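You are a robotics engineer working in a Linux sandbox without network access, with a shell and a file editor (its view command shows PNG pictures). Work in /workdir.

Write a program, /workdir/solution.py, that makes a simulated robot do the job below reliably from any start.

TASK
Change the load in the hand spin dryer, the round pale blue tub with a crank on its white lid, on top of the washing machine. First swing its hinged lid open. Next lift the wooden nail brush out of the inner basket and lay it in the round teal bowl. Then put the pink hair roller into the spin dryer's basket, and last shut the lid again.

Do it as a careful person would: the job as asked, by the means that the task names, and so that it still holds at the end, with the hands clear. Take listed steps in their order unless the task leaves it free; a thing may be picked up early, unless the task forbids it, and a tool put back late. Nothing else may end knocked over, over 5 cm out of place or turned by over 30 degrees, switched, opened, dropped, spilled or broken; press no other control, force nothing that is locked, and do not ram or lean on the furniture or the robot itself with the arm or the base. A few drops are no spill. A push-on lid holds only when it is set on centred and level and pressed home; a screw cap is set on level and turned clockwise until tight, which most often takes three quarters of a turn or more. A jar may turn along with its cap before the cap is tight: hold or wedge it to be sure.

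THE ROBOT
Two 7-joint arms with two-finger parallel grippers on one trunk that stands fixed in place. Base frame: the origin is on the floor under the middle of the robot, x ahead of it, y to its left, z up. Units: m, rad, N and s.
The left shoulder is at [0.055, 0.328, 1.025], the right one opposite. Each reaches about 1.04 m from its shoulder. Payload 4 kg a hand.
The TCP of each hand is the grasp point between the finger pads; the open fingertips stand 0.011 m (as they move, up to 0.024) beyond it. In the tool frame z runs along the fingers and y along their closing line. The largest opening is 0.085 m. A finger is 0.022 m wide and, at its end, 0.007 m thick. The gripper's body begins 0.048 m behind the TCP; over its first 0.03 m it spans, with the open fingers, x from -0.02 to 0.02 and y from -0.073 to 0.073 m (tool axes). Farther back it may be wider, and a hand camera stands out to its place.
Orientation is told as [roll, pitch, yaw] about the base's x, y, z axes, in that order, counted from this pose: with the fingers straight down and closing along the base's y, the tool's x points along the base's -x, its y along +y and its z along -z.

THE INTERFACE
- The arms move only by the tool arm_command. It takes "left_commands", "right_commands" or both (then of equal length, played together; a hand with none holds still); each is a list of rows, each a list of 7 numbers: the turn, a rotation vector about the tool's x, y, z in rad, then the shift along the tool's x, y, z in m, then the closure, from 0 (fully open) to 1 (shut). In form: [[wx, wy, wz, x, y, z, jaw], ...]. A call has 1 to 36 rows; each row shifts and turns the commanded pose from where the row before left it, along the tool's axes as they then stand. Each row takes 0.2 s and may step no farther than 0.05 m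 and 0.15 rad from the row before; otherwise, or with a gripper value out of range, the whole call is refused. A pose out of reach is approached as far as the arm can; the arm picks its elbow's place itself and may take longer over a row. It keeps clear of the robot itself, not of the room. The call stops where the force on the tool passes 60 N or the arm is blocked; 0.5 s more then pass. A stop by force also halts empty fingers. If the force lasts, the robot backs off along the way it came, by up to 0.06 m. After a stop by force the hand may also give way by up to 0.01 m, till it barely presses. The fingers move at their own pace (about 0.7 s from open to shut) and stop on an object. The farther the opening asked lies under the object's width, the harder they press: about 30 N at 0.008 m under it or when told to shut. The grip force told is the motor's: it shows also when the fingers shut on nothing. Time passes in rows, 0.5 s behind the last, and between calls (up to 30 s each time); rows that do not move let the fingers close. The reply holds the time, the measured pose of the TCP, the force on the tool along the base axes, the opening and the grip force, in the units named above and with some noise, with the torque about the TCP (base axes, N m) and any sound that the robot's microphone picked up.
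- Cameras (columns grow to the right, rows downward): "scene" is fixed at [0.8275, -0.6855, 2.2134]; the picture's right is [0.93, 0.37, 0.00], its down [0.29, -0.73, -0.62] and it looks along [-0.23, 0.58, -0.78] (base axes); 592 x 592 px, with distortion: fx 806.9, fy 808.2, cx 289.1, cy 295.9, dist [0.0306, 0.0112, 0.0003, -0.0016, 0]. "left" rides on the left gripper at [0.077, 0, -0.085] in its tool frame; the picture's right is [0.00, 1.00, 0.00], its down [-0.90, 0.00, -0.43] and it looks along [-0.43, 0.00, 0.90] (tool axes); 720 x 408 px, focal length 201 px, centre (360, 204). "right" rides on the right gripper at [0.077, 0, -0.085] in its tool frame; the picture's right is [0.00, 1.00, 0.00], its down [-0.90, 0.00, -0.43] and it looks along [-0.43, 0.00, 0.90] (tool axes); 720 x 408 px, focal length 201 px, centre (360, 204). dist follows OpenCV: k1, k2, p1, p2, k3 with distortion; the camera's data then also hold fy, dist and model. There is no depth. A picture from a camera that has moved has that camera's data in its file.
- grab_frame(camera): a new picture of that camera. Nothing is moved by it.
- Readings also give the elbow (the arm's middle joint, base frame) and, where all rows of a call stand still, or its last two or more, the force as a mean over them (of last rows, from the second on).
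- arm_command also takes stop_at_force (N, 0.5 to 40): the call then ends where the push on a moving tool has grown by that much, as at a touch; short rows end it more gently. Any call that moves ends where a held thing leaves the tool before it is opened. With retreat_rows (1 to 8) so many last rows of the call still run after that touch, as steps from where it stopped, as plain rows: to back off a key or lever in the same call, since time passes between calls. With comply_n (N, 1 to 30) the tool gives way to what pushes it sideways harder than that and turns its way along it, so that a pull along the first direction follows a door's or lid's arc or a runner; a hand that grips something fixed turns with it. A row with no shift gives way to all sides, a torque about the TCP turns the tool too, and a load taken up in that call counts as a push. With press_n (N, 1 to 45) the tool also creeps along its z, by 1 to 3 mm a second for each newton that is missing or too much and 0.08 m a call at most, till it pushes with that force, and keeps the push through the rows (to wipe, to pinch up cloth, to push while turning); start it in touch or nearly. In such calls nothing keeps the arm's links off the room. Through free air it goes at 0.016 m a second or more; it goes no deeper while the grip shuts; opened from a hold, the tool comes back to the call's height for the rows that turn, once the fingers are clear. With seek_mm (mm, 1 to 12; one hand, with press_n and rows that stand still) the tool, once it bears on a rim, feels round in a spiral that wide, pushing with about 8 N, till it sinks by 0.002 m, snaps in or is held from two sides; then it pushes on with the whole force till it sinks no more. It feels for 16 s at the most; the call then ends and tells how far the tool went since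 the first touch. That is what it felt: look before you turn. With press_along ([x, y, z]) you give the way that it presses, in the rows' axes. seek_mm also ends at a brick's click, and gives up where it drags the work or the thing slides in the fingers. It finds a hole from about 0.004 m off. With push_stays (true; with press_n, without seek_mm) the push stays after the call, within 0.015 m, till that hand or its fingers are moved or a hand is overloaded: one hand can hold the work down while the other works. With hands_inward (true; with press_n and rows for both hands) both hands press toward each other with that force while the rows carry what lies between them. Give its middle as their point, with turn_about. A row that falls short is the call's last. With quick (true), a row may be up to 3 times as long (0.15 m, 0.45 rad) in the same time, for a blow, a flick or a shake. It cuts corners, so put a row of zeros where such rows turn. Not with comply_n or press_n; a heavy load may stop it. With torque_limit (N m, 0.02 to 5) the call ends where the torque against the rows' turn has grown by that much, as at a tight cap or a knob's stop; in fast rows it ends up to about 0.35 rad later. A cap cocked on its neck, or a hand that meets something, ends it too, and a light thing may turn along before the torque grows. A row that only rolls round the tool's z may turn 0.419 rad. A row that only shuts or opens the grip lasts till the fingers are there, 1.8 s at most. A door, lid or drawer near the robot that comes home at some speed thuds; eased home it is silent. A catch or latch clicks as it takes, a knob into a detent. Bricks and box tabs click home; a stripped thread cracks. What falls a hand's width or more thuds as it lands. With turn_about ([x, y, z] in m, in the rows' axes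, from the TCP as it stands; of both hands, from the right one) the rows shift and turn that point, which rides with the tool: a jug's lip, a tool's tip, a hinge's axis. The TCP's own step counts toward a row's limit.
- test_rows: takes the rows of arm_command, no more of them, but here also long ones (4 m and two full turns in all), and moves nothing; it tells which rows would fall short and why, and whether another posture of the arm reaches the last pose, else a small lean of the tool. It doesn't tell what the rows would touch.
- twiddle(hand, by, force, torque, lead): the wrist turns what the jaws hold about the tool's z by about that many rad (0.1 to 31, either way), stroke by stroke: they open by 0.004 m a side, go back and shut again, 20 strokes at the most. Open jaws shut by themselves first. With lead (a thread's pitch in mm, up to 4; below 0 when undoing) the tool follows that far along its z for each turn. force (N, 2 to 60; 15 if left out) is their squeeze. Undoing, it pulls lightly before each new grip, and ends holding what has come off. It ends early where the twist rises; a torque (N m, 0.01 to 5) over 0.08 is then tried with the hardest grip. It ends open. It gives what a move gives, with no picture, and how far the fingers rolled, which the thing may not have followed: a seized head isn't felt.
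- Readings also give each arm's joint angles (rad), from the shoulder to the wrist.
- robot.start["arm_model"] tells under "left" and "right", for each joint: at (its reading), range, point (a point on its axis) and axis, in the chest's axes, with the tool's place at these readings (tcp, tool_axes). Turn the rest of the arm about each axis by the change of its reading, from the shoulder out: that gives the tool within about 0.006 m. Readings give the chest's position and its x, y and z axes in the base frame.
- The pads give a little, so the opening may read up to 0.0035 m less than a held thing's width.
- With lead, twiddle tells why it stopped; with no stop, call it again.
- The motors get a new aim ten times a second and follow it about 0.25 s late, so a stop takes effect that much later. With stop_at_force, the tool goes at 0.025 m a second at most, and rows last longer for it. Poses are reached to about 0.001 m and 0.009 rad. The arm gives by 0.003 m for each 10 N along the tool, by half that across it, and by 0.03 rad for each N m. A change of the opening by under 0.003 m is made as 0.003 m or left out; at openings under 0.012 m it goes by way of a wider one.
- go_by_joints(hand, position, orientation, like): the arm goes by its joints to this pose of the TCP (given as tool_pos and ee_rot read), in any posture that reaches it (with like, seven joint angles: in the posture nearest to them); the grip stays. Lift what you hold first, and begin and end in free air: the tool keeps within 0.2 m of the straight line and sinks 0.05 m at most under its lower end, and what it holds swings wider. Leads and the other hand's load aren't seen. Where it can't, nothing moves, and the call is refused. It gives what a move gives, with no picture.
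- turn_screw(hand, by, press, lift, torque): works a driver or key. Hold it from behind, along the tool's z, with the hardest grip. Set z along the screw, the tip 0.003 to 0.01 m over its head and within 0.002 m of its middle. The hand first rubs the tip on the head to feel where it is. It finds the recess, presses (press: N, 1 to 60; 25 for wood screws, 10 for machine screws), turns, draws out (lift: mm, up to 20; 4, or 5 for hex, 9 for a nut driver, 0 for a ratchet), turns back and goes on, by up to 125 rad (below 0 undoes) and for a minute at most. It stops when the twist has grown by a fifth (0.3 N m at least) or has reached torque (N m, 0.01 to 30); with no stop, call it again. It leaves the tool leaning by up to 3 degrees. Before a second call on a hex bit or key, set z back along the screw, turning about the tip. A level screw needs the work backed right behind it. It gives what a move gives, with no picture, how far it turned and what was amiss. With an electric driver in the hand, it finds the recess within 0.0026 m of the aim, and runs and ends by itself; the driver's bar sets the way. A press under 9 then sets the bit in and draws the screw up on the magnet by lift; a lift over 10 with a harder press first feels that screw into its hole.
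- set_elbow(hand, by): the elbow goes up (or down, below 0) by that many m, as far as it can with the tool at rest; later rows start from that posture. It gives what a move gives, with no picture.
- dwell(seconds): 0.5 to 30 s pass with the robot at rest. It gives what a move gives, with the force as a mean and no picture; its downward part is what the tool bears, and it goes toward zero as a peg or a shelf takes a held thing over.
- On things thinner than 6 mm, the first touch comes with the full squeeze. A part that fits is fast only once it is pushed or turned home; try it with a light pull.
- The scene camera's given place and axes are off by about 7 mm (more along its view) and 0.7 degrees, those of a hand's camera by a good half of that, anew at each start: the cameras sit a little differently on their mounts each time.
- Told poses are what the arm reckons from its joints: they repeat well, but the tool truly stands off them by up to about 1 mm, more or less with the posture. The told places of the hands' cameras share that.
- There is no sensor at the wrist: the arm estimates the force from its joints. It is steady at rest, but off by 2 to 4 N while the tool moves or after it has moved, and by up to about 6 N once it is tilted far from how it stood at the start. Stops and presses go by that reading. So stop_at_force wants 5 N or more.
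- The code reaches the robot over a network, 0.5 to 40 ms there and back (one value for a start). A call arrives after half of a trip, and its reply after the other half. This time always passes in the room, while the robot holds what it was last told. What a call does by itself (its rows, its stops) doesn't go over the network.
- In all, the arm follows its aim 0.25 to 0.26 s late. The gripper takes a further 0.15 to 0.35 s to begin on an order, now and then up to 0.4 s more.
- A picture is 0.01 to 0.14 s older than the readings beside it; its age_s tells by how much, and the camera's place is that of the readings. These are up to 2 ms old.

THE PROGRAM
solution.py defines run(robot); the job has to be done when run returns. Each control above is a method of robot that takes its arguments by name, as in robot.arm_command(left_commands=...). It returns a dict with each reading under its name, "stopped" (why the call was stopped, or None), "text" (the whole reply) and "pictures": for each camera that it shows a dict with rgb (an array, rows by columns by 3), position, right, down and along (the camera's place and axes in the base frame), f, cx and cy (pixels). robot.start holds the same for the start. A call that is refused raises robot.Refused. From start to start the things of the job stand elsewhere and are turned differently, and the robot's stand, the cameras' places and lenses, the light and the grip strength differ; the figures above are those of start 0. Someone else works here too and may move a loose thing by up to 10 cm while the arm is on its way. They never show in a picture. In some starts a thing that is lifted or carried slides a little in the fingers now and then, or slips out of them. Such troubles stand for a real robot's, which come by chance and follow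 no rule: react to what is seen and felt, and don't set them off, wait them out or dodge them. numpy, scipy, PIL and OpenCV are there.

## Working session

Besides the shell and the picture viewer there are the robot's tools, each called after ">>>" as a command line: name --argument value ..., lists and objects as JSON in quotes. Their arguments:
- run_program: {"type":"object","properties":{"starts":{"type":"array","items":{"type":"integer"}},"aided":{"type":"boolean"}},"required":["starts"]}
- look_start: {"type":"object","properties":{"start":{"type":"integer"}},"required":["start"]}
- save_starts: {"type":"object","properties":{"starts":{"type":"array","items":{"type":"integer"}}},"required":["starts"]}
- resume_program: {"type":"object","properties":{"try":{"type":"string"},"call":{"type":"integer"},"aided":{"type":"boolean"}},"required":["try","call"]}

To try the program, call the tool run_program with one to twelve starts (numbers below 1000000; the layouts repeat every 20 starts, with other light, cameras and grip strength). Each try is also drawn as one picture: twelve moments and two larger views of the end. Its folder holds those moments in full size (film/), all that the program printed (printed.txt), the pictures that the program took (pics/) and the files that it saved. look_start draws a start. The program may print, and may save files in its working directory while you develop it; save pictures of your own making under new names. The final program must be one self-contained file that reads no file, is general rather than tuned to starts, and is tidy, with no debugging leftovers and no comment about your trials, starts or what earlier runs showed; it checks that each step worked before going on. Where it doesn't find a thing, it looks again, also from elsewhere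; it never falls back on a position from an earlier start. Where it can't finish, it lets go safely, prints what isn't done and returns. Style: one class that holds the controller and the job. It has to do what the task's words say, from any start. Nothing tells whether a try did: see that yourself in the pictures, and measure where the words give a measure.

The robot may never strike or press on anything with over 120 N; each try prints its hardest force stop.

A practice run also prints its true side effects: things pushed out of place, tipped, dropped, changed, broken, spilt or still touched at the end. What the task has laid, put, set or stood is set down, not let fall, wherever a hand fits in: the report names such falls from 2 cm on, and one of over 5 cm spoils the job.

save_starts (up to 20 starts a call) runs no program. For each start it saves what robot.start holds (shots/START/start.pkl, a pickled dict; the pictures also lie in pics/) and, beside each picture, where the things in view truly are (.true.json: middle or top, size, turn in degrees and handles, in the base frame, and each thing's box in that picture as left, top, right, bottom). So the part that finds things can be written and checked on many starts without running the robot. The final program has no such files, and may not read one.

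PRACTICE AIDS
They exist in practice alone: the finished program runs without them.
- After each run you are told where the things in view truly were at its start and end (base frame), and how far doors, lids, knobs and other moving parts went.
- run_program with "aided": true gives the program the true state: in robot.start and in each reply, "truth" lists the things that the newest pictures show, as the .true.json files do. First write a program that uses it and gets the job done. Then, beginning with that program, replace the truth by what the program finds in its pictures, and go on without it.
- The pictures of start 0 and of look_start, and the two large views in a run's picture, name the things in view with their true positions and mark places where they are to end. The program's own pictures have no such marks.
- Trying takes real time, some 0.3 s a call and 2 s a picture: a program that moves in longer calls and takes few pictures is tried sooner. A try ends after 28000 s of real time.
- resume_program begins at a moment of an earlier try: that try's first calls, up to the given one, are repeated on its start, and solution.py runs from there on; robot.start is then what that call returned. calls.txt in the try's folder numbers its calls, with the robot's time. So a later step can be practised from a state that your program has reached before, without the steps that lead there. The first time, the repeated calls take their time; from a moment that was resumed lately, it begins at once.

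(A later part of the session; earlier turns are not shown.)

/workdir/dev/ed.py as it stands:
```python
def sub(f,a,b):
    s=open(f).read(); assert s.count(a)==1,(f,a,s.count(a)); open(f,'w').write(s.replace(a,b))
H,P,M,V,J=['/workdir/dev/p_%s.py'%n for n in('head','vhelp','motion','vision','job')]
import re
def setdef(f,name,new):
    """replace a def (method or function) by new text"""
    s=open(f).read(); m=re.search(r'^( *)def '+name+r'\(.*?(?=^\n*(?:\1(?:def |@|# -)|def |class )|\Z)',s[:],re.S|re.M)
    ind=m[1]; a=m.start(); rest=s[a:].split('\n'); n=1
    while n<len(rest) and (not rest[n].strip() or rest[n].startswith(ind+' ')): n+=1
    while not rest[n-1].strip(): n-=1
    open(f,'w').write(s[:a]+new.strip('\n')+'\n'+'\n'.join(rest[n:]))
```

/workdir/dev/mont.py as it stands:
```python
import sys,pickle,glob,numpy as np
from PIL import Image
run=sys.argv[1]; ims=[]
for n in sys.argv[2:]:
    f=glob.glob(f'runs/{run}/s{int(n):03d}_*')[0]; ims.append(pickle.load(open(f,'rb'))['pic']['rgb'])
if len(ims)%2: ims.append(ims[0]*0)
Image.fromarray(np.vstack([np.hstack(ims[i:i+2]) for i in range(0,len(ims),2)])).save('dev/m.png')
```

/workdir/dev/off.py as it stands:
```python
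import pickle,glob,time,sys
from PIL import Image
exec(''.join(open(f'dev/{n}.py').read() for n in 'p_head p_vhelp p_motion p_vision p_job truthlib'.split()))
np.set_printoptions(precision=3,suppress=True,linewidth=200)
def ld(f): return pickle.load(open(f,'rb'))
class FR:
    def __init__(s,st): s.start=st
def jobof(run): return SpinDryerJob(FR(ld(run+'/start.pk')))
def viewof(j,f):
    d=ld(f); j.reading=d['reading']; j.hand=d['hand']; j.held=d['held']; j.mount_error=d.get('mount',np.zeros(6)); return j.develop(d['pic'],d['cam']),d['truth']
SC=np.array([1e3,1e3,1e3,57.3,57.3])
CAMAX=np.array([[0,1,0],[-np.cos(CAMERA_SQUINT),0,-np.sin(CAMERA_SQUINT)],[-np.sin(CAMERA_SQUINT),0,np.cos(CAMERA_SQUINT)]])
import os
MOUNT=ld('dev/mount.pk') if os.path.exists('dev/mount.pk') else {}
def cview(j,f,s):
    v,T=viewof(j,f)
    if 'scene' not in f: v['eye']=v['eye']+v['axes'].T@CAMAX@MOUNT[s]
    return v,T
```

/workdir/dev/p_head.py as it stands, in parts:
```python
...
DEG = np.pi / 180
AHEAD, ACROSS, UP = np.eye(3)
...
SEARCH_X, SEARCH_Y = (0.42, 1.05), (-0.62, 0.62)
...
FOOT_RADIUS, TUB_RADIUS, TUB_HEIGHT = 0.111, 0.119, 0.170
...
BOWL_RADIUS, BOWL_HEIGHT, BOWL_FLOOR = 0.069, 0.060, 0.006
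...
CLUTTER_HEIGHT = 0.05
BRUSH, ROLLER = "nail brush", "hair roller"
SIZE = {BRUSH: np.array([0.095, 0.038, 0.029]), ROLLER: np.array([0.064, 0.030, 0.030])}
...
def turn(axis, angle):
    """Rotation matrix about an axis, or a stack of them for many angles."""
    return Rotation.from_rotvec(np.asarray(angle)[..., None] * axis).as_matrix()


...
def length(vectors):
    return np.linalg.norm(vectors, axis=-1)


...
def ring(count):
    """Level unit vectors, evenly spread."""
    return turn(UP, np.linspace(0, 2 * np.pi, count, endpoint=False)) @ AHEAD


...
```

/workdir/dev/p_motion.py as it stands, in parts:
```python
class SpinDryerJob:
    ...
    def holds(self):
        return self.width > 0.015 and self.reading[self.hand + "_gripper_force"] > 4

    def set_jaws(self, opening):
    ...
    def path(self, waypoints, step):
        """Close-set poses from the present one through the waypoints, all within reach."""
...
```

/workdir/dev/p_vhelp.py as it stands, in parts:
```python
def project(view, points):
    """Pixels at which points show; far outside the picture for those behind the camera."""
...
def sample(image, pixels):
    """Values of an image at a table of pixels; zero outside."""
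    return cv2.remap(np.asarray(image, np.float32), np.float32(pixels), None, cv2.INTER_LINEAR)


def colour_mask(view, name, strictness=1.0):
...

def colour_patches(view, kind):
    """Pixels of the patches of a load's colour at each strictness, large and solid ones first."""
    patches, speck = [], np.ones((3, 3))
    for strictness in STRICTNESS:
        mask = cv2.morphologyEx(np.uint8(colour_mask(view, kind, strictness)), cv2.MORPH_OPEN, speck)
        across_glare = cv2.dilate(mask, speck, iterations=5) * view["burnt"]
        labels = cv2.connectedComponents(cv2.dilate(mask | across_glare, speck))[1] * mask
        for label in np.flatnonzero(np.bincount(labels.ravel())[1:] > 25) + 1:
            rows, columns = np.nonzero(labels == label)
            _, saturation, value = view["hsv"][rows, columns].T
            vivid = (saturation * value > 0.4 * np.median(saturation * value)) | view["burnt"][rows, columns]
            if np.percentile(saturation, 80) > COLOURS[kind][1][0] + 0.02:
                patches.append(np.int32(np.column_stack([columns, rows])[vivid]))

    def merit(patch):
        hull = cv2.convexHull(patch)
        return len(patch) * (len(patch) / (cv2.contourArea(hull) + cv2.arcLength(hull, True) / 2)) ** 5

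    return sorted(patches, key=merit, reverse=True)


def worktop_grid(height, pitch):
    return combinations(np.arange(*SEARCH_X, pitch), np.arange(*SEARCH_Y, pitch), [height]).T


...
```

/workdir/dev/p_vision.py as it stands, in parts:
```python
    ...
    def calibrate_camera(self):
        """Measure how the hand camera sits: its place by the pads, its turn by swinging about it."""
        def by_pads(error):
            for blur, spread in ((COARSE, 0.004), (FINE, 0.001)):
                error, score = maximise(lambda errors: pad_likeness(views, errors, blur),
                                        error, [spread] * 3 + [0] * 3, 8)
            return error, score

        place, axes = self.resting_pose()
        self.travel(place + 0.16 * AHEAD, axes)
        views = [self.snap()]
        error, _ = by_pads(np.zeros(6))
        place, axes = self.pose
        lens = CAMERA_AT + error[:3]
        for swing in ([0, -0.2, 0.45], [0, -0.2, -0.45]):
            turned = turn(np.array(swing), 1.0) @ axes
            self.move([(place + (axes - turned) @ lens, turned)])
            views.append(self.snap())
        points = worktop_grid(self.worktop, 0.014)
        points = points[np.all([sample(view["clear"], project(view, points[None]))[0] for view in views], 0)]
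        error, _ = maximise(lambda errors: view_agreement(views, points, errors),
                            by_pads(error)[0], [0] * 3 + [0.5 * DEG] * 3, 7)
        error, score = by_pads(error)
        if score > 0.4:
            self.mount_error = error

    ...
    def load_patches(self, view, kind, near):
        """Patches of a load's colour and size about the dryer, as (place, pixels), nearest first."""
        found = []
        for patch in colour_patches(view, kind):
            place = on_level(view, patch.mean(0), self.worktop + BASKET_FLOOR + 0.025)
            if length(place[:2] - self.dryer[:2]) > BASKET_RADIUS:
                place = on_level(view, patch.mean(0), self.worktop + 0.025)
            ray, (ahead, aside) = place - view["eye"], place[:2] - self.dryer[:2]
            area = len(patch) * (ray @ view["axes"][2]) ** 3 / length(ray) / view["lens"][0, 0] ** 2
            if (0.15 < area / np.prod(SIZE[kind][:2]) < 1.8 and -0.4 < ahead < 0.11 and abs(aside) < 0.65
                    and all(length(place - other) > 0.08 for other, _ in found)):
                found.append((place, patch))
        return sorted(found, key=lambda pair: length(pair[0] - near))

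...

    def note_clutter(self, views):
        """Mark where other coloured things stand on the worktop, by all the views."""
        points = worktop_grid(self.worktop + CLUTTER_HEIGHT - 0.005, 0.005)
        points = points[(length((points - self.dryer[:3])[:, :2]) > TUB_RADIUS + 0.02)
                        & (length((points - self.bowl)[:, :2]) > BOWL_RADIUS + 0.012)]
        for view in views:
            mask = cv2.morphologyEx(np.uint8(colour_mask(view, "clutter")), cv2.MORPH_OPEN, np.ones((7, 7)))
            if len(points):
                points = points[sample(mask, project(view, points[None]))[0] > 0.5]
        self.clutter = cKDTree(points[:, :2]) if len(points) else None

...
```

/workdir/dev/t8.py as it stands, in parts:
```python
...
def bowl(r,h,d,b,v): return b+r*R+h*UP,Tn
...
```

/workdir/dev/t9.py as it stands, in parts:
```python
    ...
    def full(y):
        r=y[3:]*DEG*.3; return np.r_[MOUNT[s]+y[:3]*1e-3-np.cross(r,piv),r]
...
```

```bash
cd /workdir; python - <<'E'
exec(open('dev/ed.py').read())
sub(M,'''        return self.width > 0.015 and self.reading[self.hand + "_gripper_force"] > 4
''','''        """Whether something keeps the jaws apart. A grip whose force has faded may still hold."""
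        return self.width > self.opening + 0.004
''')
sub(V,'''            if (0.15 < area / np.prod(SIZE[kind][:2]) < 1.8 and -0.4 < ahead < 0.11 and abs(aside) < 0.65
                    and all(''','''            on_worktop = place[0] > SEARCH_X[0] and -0.4 < ahead < 0.11 and abs(aside) < 0.65
            if (on_worktop and 0.15 < area / np.prod(SIZE[kind][:2]) < 1.8
                    and all(''')
E
grep -B1 "slipped out" runs/0[12]*/log.txt | grep '#' | sed -E 's/\|q.*\|//; s/ [NBDR]\[[^]]*\](t[0-9]+)?//g; s/ p\[[^]]*\]//; s/log.txt-//' | cut -c6-130; grep -hE '^#(84|86|88|97|99|101|102) ' runs/029_start425/log.txt | sed -E 's/ [NB]\[[^]]*\]//g' | cut -c1-215; python dev/mont.py 029_start425 85 100; ls runs/029_start425/film
```

```text
011_start2/#38 70.8 pick_up/rise/shift n14 lean29 F[-1. -2. -1.] w0.018 g0.0  94.1 STOP stopped in row 5 (right hand): the he
011_start2/#57 102.8 pick_up/rise/shift n14 lean30 F[-1. -3.  0.] w0.018 g0.0  94.1 STOP stopped in row 7 (right hand): the h
012_start2/#39 69.0 pick_up/rise/shift n14 lean31 F[-0. -1.  1.] w0.018 g0.1  93.9 STOP stopped in row 8 (right hand): the he
015_start42/#53 95.3 pick_up/rise/shift n14 lean28 F[ 1. -2.  0.] w0.0185 g0.1  94.2 STOP stopped in row 8 (right hand): the 
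015_start48/#40 71.3 pick_up/rise/shift n14 lean39 F[1. 1. 0.] w0.0181 g0.1  94.3 STOP stopped in row 9 (left hand): the held
018_start62/#92 179.8 set_down/descend/travel n26 lean30 F[-1. -1.  2.] w0.0185 g0.1  94.0 STOP stopped in row 20 (left hand)
018_start62/#107 202.3 pick_up/rise/shift n8 lean11 F[-1.  0.  1.] w0.0179 g0.1  94.0 STOP stopped in row 7 (left hand): the 
018_start62/#123 226.6 pick_up/rise/shift n8 lean12 F[ 1. -1.  2.] w0.0179 g0.1  94.0 STOP stopped in row 8 (left hand): the 
019_start81/#111 214.7 set_down/descend/travel n13 lean44 F[0. 1. 0.] w0.0181 g0.0  93.6 STOP stopped in row 2 (left hand): t
019_start81/#126 239.2 pick_up/rise/shift n9 lean32 F[-0.  2. -1.] w0.0536 g0.1  93.6 STOP stopped in row 6 (left hand): the 
021_start69/#77 145.9 set_down/descend/travel n25 lean28 F[-0. -2. -1.] w0.0179 g0.0  94.5 STOP stopped in row 20 (left hand)
021_start69/#97 180.4 pick_up/rise/shift n8 lean12 F[-0.  0. -2.] w0.0182 g0.0  94.5 STOP stopped in row 8 (left hand): the h
022_start100/#93 190.0 pick_up/rise/shift n7 lean24 F[0. 0. 2.] w0.0181 g0.0  94.8 STOP stopped in row 7 (left hand): the hel
029_start347/#74 141.4 pick_up/rise/shift n7 lean12 F[-0. -0. -1.] w0.0312 g0.5  94.4 
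#84 151.7 pick_up/descend n7 p[0.642 0.079 0.93 ] lean20 F[ 0. -1. -0.] w0.056 g0.1 |q[ 0.6  0.7  0.2  1.3  0.2  1.  -1. ] e[0.29 0.17 1.34]| D[0.774 0.244 0.845] 94.0 R[0.645 0.08 0.877] 
#86 154.3 pick_up/descend n9 p[0.643 0.079 0.91 ] lean20 F[-0. -1. -1.] w0.056 g0.0 |q[ 0.6  0.7  0.2  1.3  0.2  0.9 -1. ] e[0.29 0.17 1.34]| D[0.774 0.244 0.845] 94.0 R[0.645 0.08 0.877] STOP stopped in row 7 (left
#88 157.2 recover/let_go/rise/shift n6 p[0.643 0.079 0.974] lean20 F[ 0. -1. -4.] w0.07 g0.0 |q[ 0.6  0.7  0.2  1.2  0.2  1.1 -1. ] e[0.28 0.18 1.35]| D[0.774 0.244 0.845] 94.0 R[0.645 0.08 0.877] 
#97 171.9 pick_up/descend n7 p[0.642 0.078 0.929] lean28 F[ 0. -1. -1.] w0.056 g0.2 |q[ 0.8  0.8  0.3  1.2  0.3  1.  -1.4] e[0.27 0.13 1.33]| D[0.774 0.244 0.845] 94.0 R[0.645 0.08 0.877] 
#99 174.9 pick_up/descend n8 p[0.642 0.078 0.891] lean28 F[0. 1. 0.] w0.056 g0.4 |q[ 0.8  0.8  0.3  1.3  0.3  0.9 -1.4] e[0.28 0.12 1.31]| D[0.774 0.244 0.845] 94.0 R[0.645 0.08 0.877] STOP stopped in row 8 (left ha
#101 176.7 pick_up/set_jaws n1 p[0.642 0.078 0.891] lean28 F[-0.  1. -0.] w0.0316 g20.2 |q[ 0.8  0.8  0.3  1.3  0.3  0.9 -1.4] e[0.28 0.12 1.31]| D[0.774 0.244 0.845] 94.0 R[0.645 0.08 0.877] 
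#102 178.7 pick_up/rise/shift n7 p[0.642 0.078 0.973] lean28 F[-1. -1. -3.] w0.0316 g19.9 |q[ 0.8  0.7  0.3  1.2  0.3  1.1 -1.3] e[0.26 0.14 1.34]| D[0.774 0.244 0.845] 94.0 R[0.645 0.08 0.96]t1 
00_0s.png
01_23s.png
02_51s.png
03_67s.png
04_86s.png
05_103s.png
06_120s.png
07_137s.png
08_164s.png
09_197s.png
10_250s.png
11_288s.png
```

View /workdir/dev/m.png

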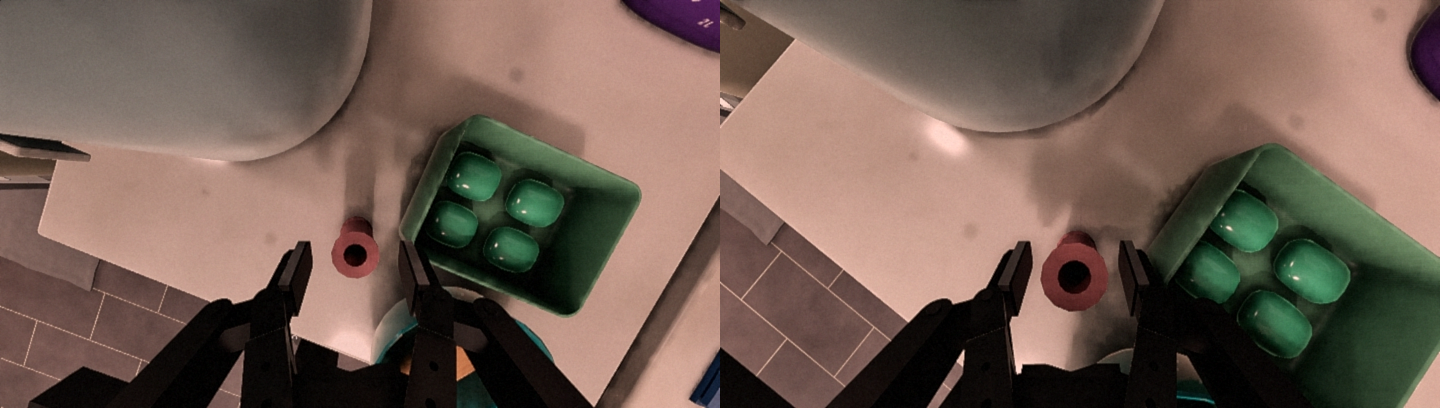

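```bash
cd /workdir; cat > dev/t29.py <<'E'
exec(open('/workdir/dev/off.py').read())
run='runs/029_start425'; j=jobof(run); V=[]
for n in (78,80,85):
    f=glob.glob(f'{run}/s{n:03d}_*')[0]; v,T=viewof(j,f); d=ld(f); j.dryer=d['dryer']; j.bowl=d['bowl']; V.append(v); v['raw']=d['pic']['rgb']
print({k:T[k] for k in T if 'tub' in k}, j.worktop, j.bowl)
j.note_clutter(V[:2]); P=np.column_stack([j.clutter.data,np.full(j.clutter.n,j.worktop+CLUTTER_HEIGHT)]); ims=[]
for v in V:
    im=cv2.resize(v['raw'],None,fx=2,fy=2); px=project(v,P)*2; c=px.mean(0).astype(int)
    for x,y in px.astype(int): cv2.circle(im,(int(x),int(y)),1,(255,255,0),-1)
    ims.append(np.pad(im,((300,300),(300,300),(0,0)))[c[1]+60:c[1]+540,c[0]+20:c[0]+540])
Image.fromarray(np.hstack(ims)).save('dev/m.png')
E
python dev/t29.py
```

```text
{'laundry capsule tub': {'name': 'laundry capsule tub', 'centre': [0.709, -0.025, 0.87], 'size': [0.14, 0.11, 0.05], 'yaw': -91.0, 'tilt': 0, 'foot_top_z': [0.845, 0.895]}} 0.848077630173054 [ 0.575 -0.033  0.848]
```

View /workdir/dev/m.png

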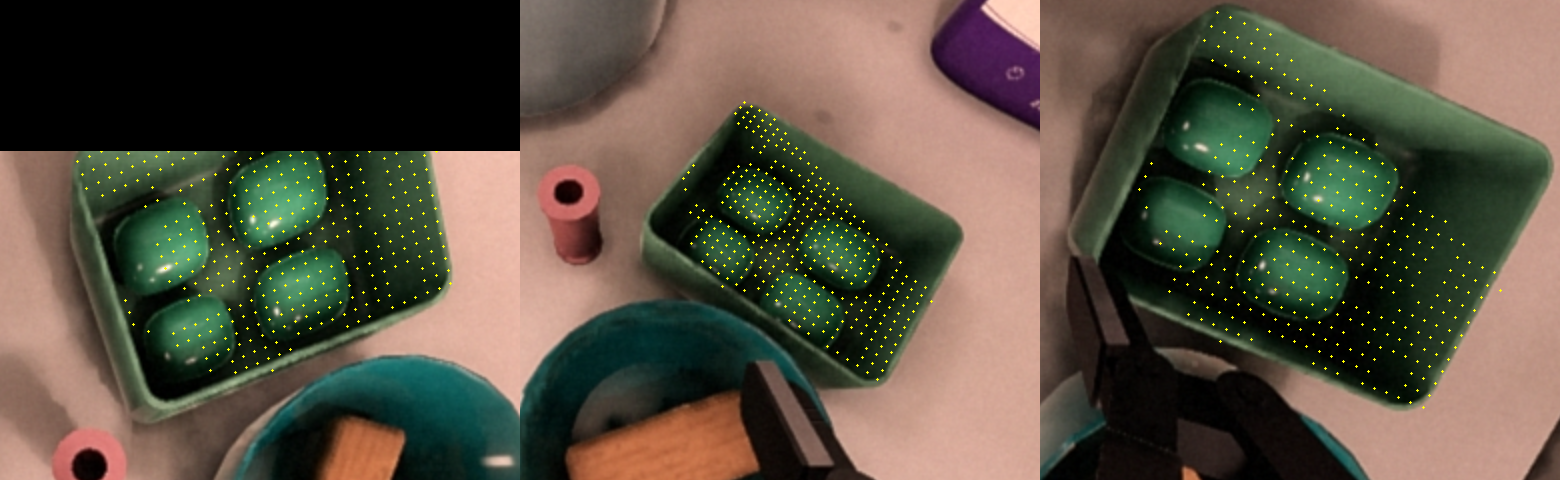

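```bash
cd /workdir; cat > dev/t30.py <<'E'
exec(open('/workdir/dev/off.py').read())
out=[]
for run in sorted(glob.glob('runs/0[12]*_start*')):
    if int(run[5:8])<15 or not os.path.exists(run+'/start.pk'): continue
    j=jobof(run); fs=sorted(glob.glob(run+'/s*t_find_load.pkl'))
    for a,b in zip(fs,fs[1:]):
        na,nb=[int(f.split('/s')[-1][:3]) for f in (a,b)]
        if nb-na>3: continue
        d=ld(b); T=d['truth']
        if ROLLER not in T or 'laundry capsule tub' not in T: continue
        c=np.array(T[ROLLER]['centre'])
        if max(length(c-ld(f)['pic']['position']) for f in (a,b))>0.28: continue
        V=[viewof(j,f)[0] for f in (a,b)]; j.dryer=d['dryer']; j.bowl=d['bowl']; j.note_clutter(V)
        t=T['laundry capsule tub']; R=turn(UP,t['yaw']*DEG); h=np.array(t['size'])/2
        q=ring(80); q=q/abs(q[:,:2]/h[:2]).max(1,keepdims=True); O=(q@R.T+t['centre'])[:,:2]
        O=O[(length(O-c[:2])<0.13)&(length(O-j.bowl[:2])>0.085)]
        P=j.clutter.data if j.clutter is not None else np.zeros((1,2)); near=P[length(P-c[:2])<0.13]
        over=length(np.maximum(abs((near-t['centre'][:2])@R[:2,:2])-h[:2],0)).max() if len(near) else 0
        miss=cKDTree(P).query(O)[0].max() if len(O) else 0
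        if miss or over: out.append(f"{run[14:]}:{miss*1e3:.0f}/{over*1e3:.0f}")
        break
print(' '.join(out))
E
python dev/t30.py; python - <<'E'
exec(open('dev/ed.py').read())
setdef(V,'note_clutter','''    def note_clutter(self, views):
        """Mark where other coloured things stand on the worktop, by all the views that show the place."""
        points = worktop_grid(self.worktop + CLUTTER_HEIGHT - 0.003, 0.004)
        points = points[(length((points - self.dryer[:3])[:, :2]) > TUB_RADIUS + 0.02)
                        & (length((points - self.bowl)[:, :2]) > BOWL_RADIUS + 0.012)]
        shown, taken = [[sample(mask(view), project(view, points[:, None]))[:, 0] > 0.5 for view in views]
                        for mask in (lambda view: view["clear"], clutter_mask)]
        points = points[np.any(shown, 0) & np.all(taken, 0, where=shown)]
        self.clutter = cKDTree(points[:, :2]) if len(points) else None
''')
sub(P,'''def colour_patches(''','''def clutter_mask(view):
    """Pixels of strongly coloured things, with the deep shade inside them."""
    mask = np.uint8(colour_mask(view, "clutter"))
    mask |= cv2.morphologyEx(mask, cv2.MORPH_CLOSE, np.ones((25, 25))) & (view["hsv"][..., 2] < 0.2)
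    return cv2.medianBlur(mask, 7)


def colour_patches(''')
sub(V,'0.003, 0.004)','0.003, 0.005)')
sub(V,'project(view, points[:, None]))[:, 0]','project(view, points[None]))[0]')
E
python dev/t30.py; python dev/t29.py
```

```text
45:50/5 47:12/7 47:10/13 48:0/15 65:26/0 88:0/10 88:0/10 67:12/0 85:33/0 87:10/13 107:13/8 87:10/13 347:10/8 348:0/15 425:29/0
45:15/5 47:9/184 47:8/18 48:0/30 65:8/0 88:0/15 88:0/15 67:8/0 85:12/0 87:3/13 107:8/12 87:3/13 347:8/12 348:0/15 425:8/0
{'laundry capsule tub': {'name': 'laundry capsule tub', 'centre': [0.709, -0.025, 0.87], 'size': [0.14, 0.11, 0.05], 'yaw': -91.0, 'tilt': 0, 'foot_top_z': [0.845, 0.895]}} 0.848077630173054 [ 0.575 -0.033  0.848]Traceback (most recent call last):
  File "/workdir/dev/t29.py", line 11, in <module>
    Image.fromarray(np.hstack(ims)).save('dev/m.png')
                    ~~~~~~~~~^^^^^
    return _nx.concatenate(arrs, 1, dtype=dtype, casting=casting)
           ~~~~~~~~~~~~~~~^^^^^^^^^^^^^^^^^^^^^^^^^^^^^^^^^^^^^^^
ValueError: all the input array dimensions except for the concatenation axis must match exactly, but along dimension 0, the array at index 0 has size 0 and the array at index 1 has size 480
```

```bash
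cd /workdir; cat > dev/t31.py <<'E'
exec(open('/workdir/dev/off.py').read())
run='runs/015_start47'; j=jobof(run); fs=sorted(glob.glob(run+'/s*t_find_load.pkl')); print([f[-24:-18] for f in fs])
for a,b in zip(fs,fs[1:]):
    d=ld(b); T=d['truth']
    if ROLLER in T and max(length(np.array(T[ROLLER]['centre'])-ld(f)['pic']['position']) for f in (a,b))<0.28: break
V=[viewof(j,f)[0] for f in (a,b)]; j.dryer=d['dryer']; j.bowl=d['bowl']; j.note_clutter(V)
P=np.column_stack([j.clutter.data,np.full(j.clutter.n,j.worktop+CLUTTER_HEIGHT)]); ims=[]
for v,f in zip(V,(a,b)):
    im=ld(f)['pic']['rgb'].copy()
    for x,y in project(v,P).astype(int): cv2.circle(im,(int(x),int(y)),0,(255,255,0),-1)
    ims.append(im)
Image.fromarray(np.hstack(ims)).save('dev/m.png')
E
python dev/t31.py
```

```text
['/s029_', '/s031_', '/s045_', '/s047_', '/s075_', '/s078_', '/s081_', '/s083_', '/s090_', '/s093_', '/s100_', '/s103_', '/s110_', '/s113_', '/s120_', '/s123_', '/s130_', '/s133_', '/s140_', '/s143_', '/s145_', '/s148_', '/s152_', '/s154_', '/s156_', '/s159_', '/s162_', '/s164_', '/s166_', '/s173_', '/s176_', '/s183_', '/s186_', '/s193_', '/s196_']
```

View /workdir/dev/m.png

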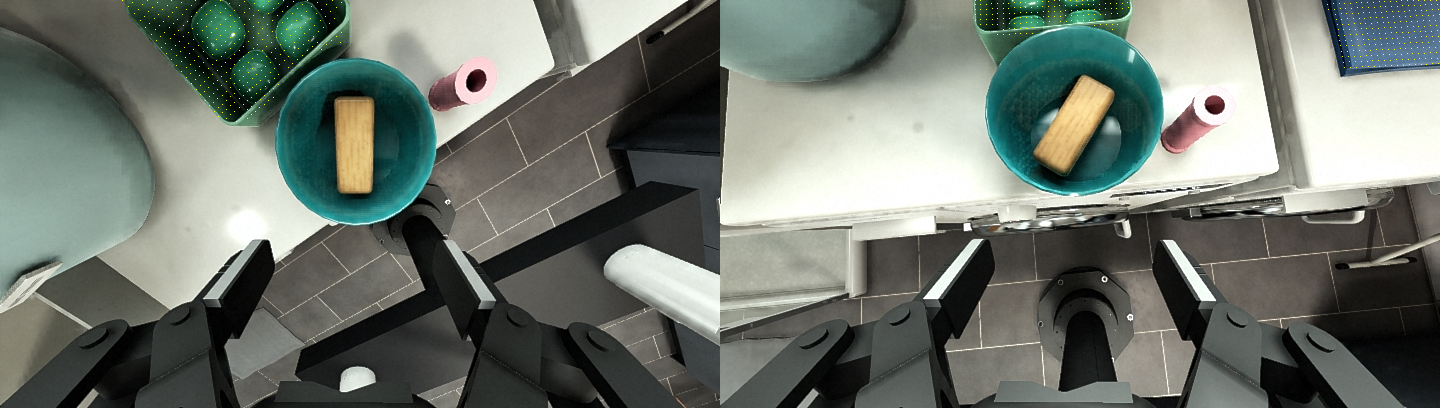

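```bash
cd /workdir && dev/build.sh && awk 'length>110' dev/p_*.py; wc -l solution.py; python -c "import ast;ast.parse(open('solution.py').read())"; cat dev/build.sh
```

```text
1355 ../solution.py
1355 solution.py
#!/bin/bash
cd /workdir/dev
if [ "$1" = final ]; then cat p_head.py p_vhelp.py p_motion.py p_vision.py p_job.py > ../solution.py
else cat p_head.py p_vhelp.py p_motion.py p_vision.py p_job.py truthlib.py spy.py $@ > ../solution.py; fi
python -m py_compile ../solution.py && wc -l ../solution.py
```

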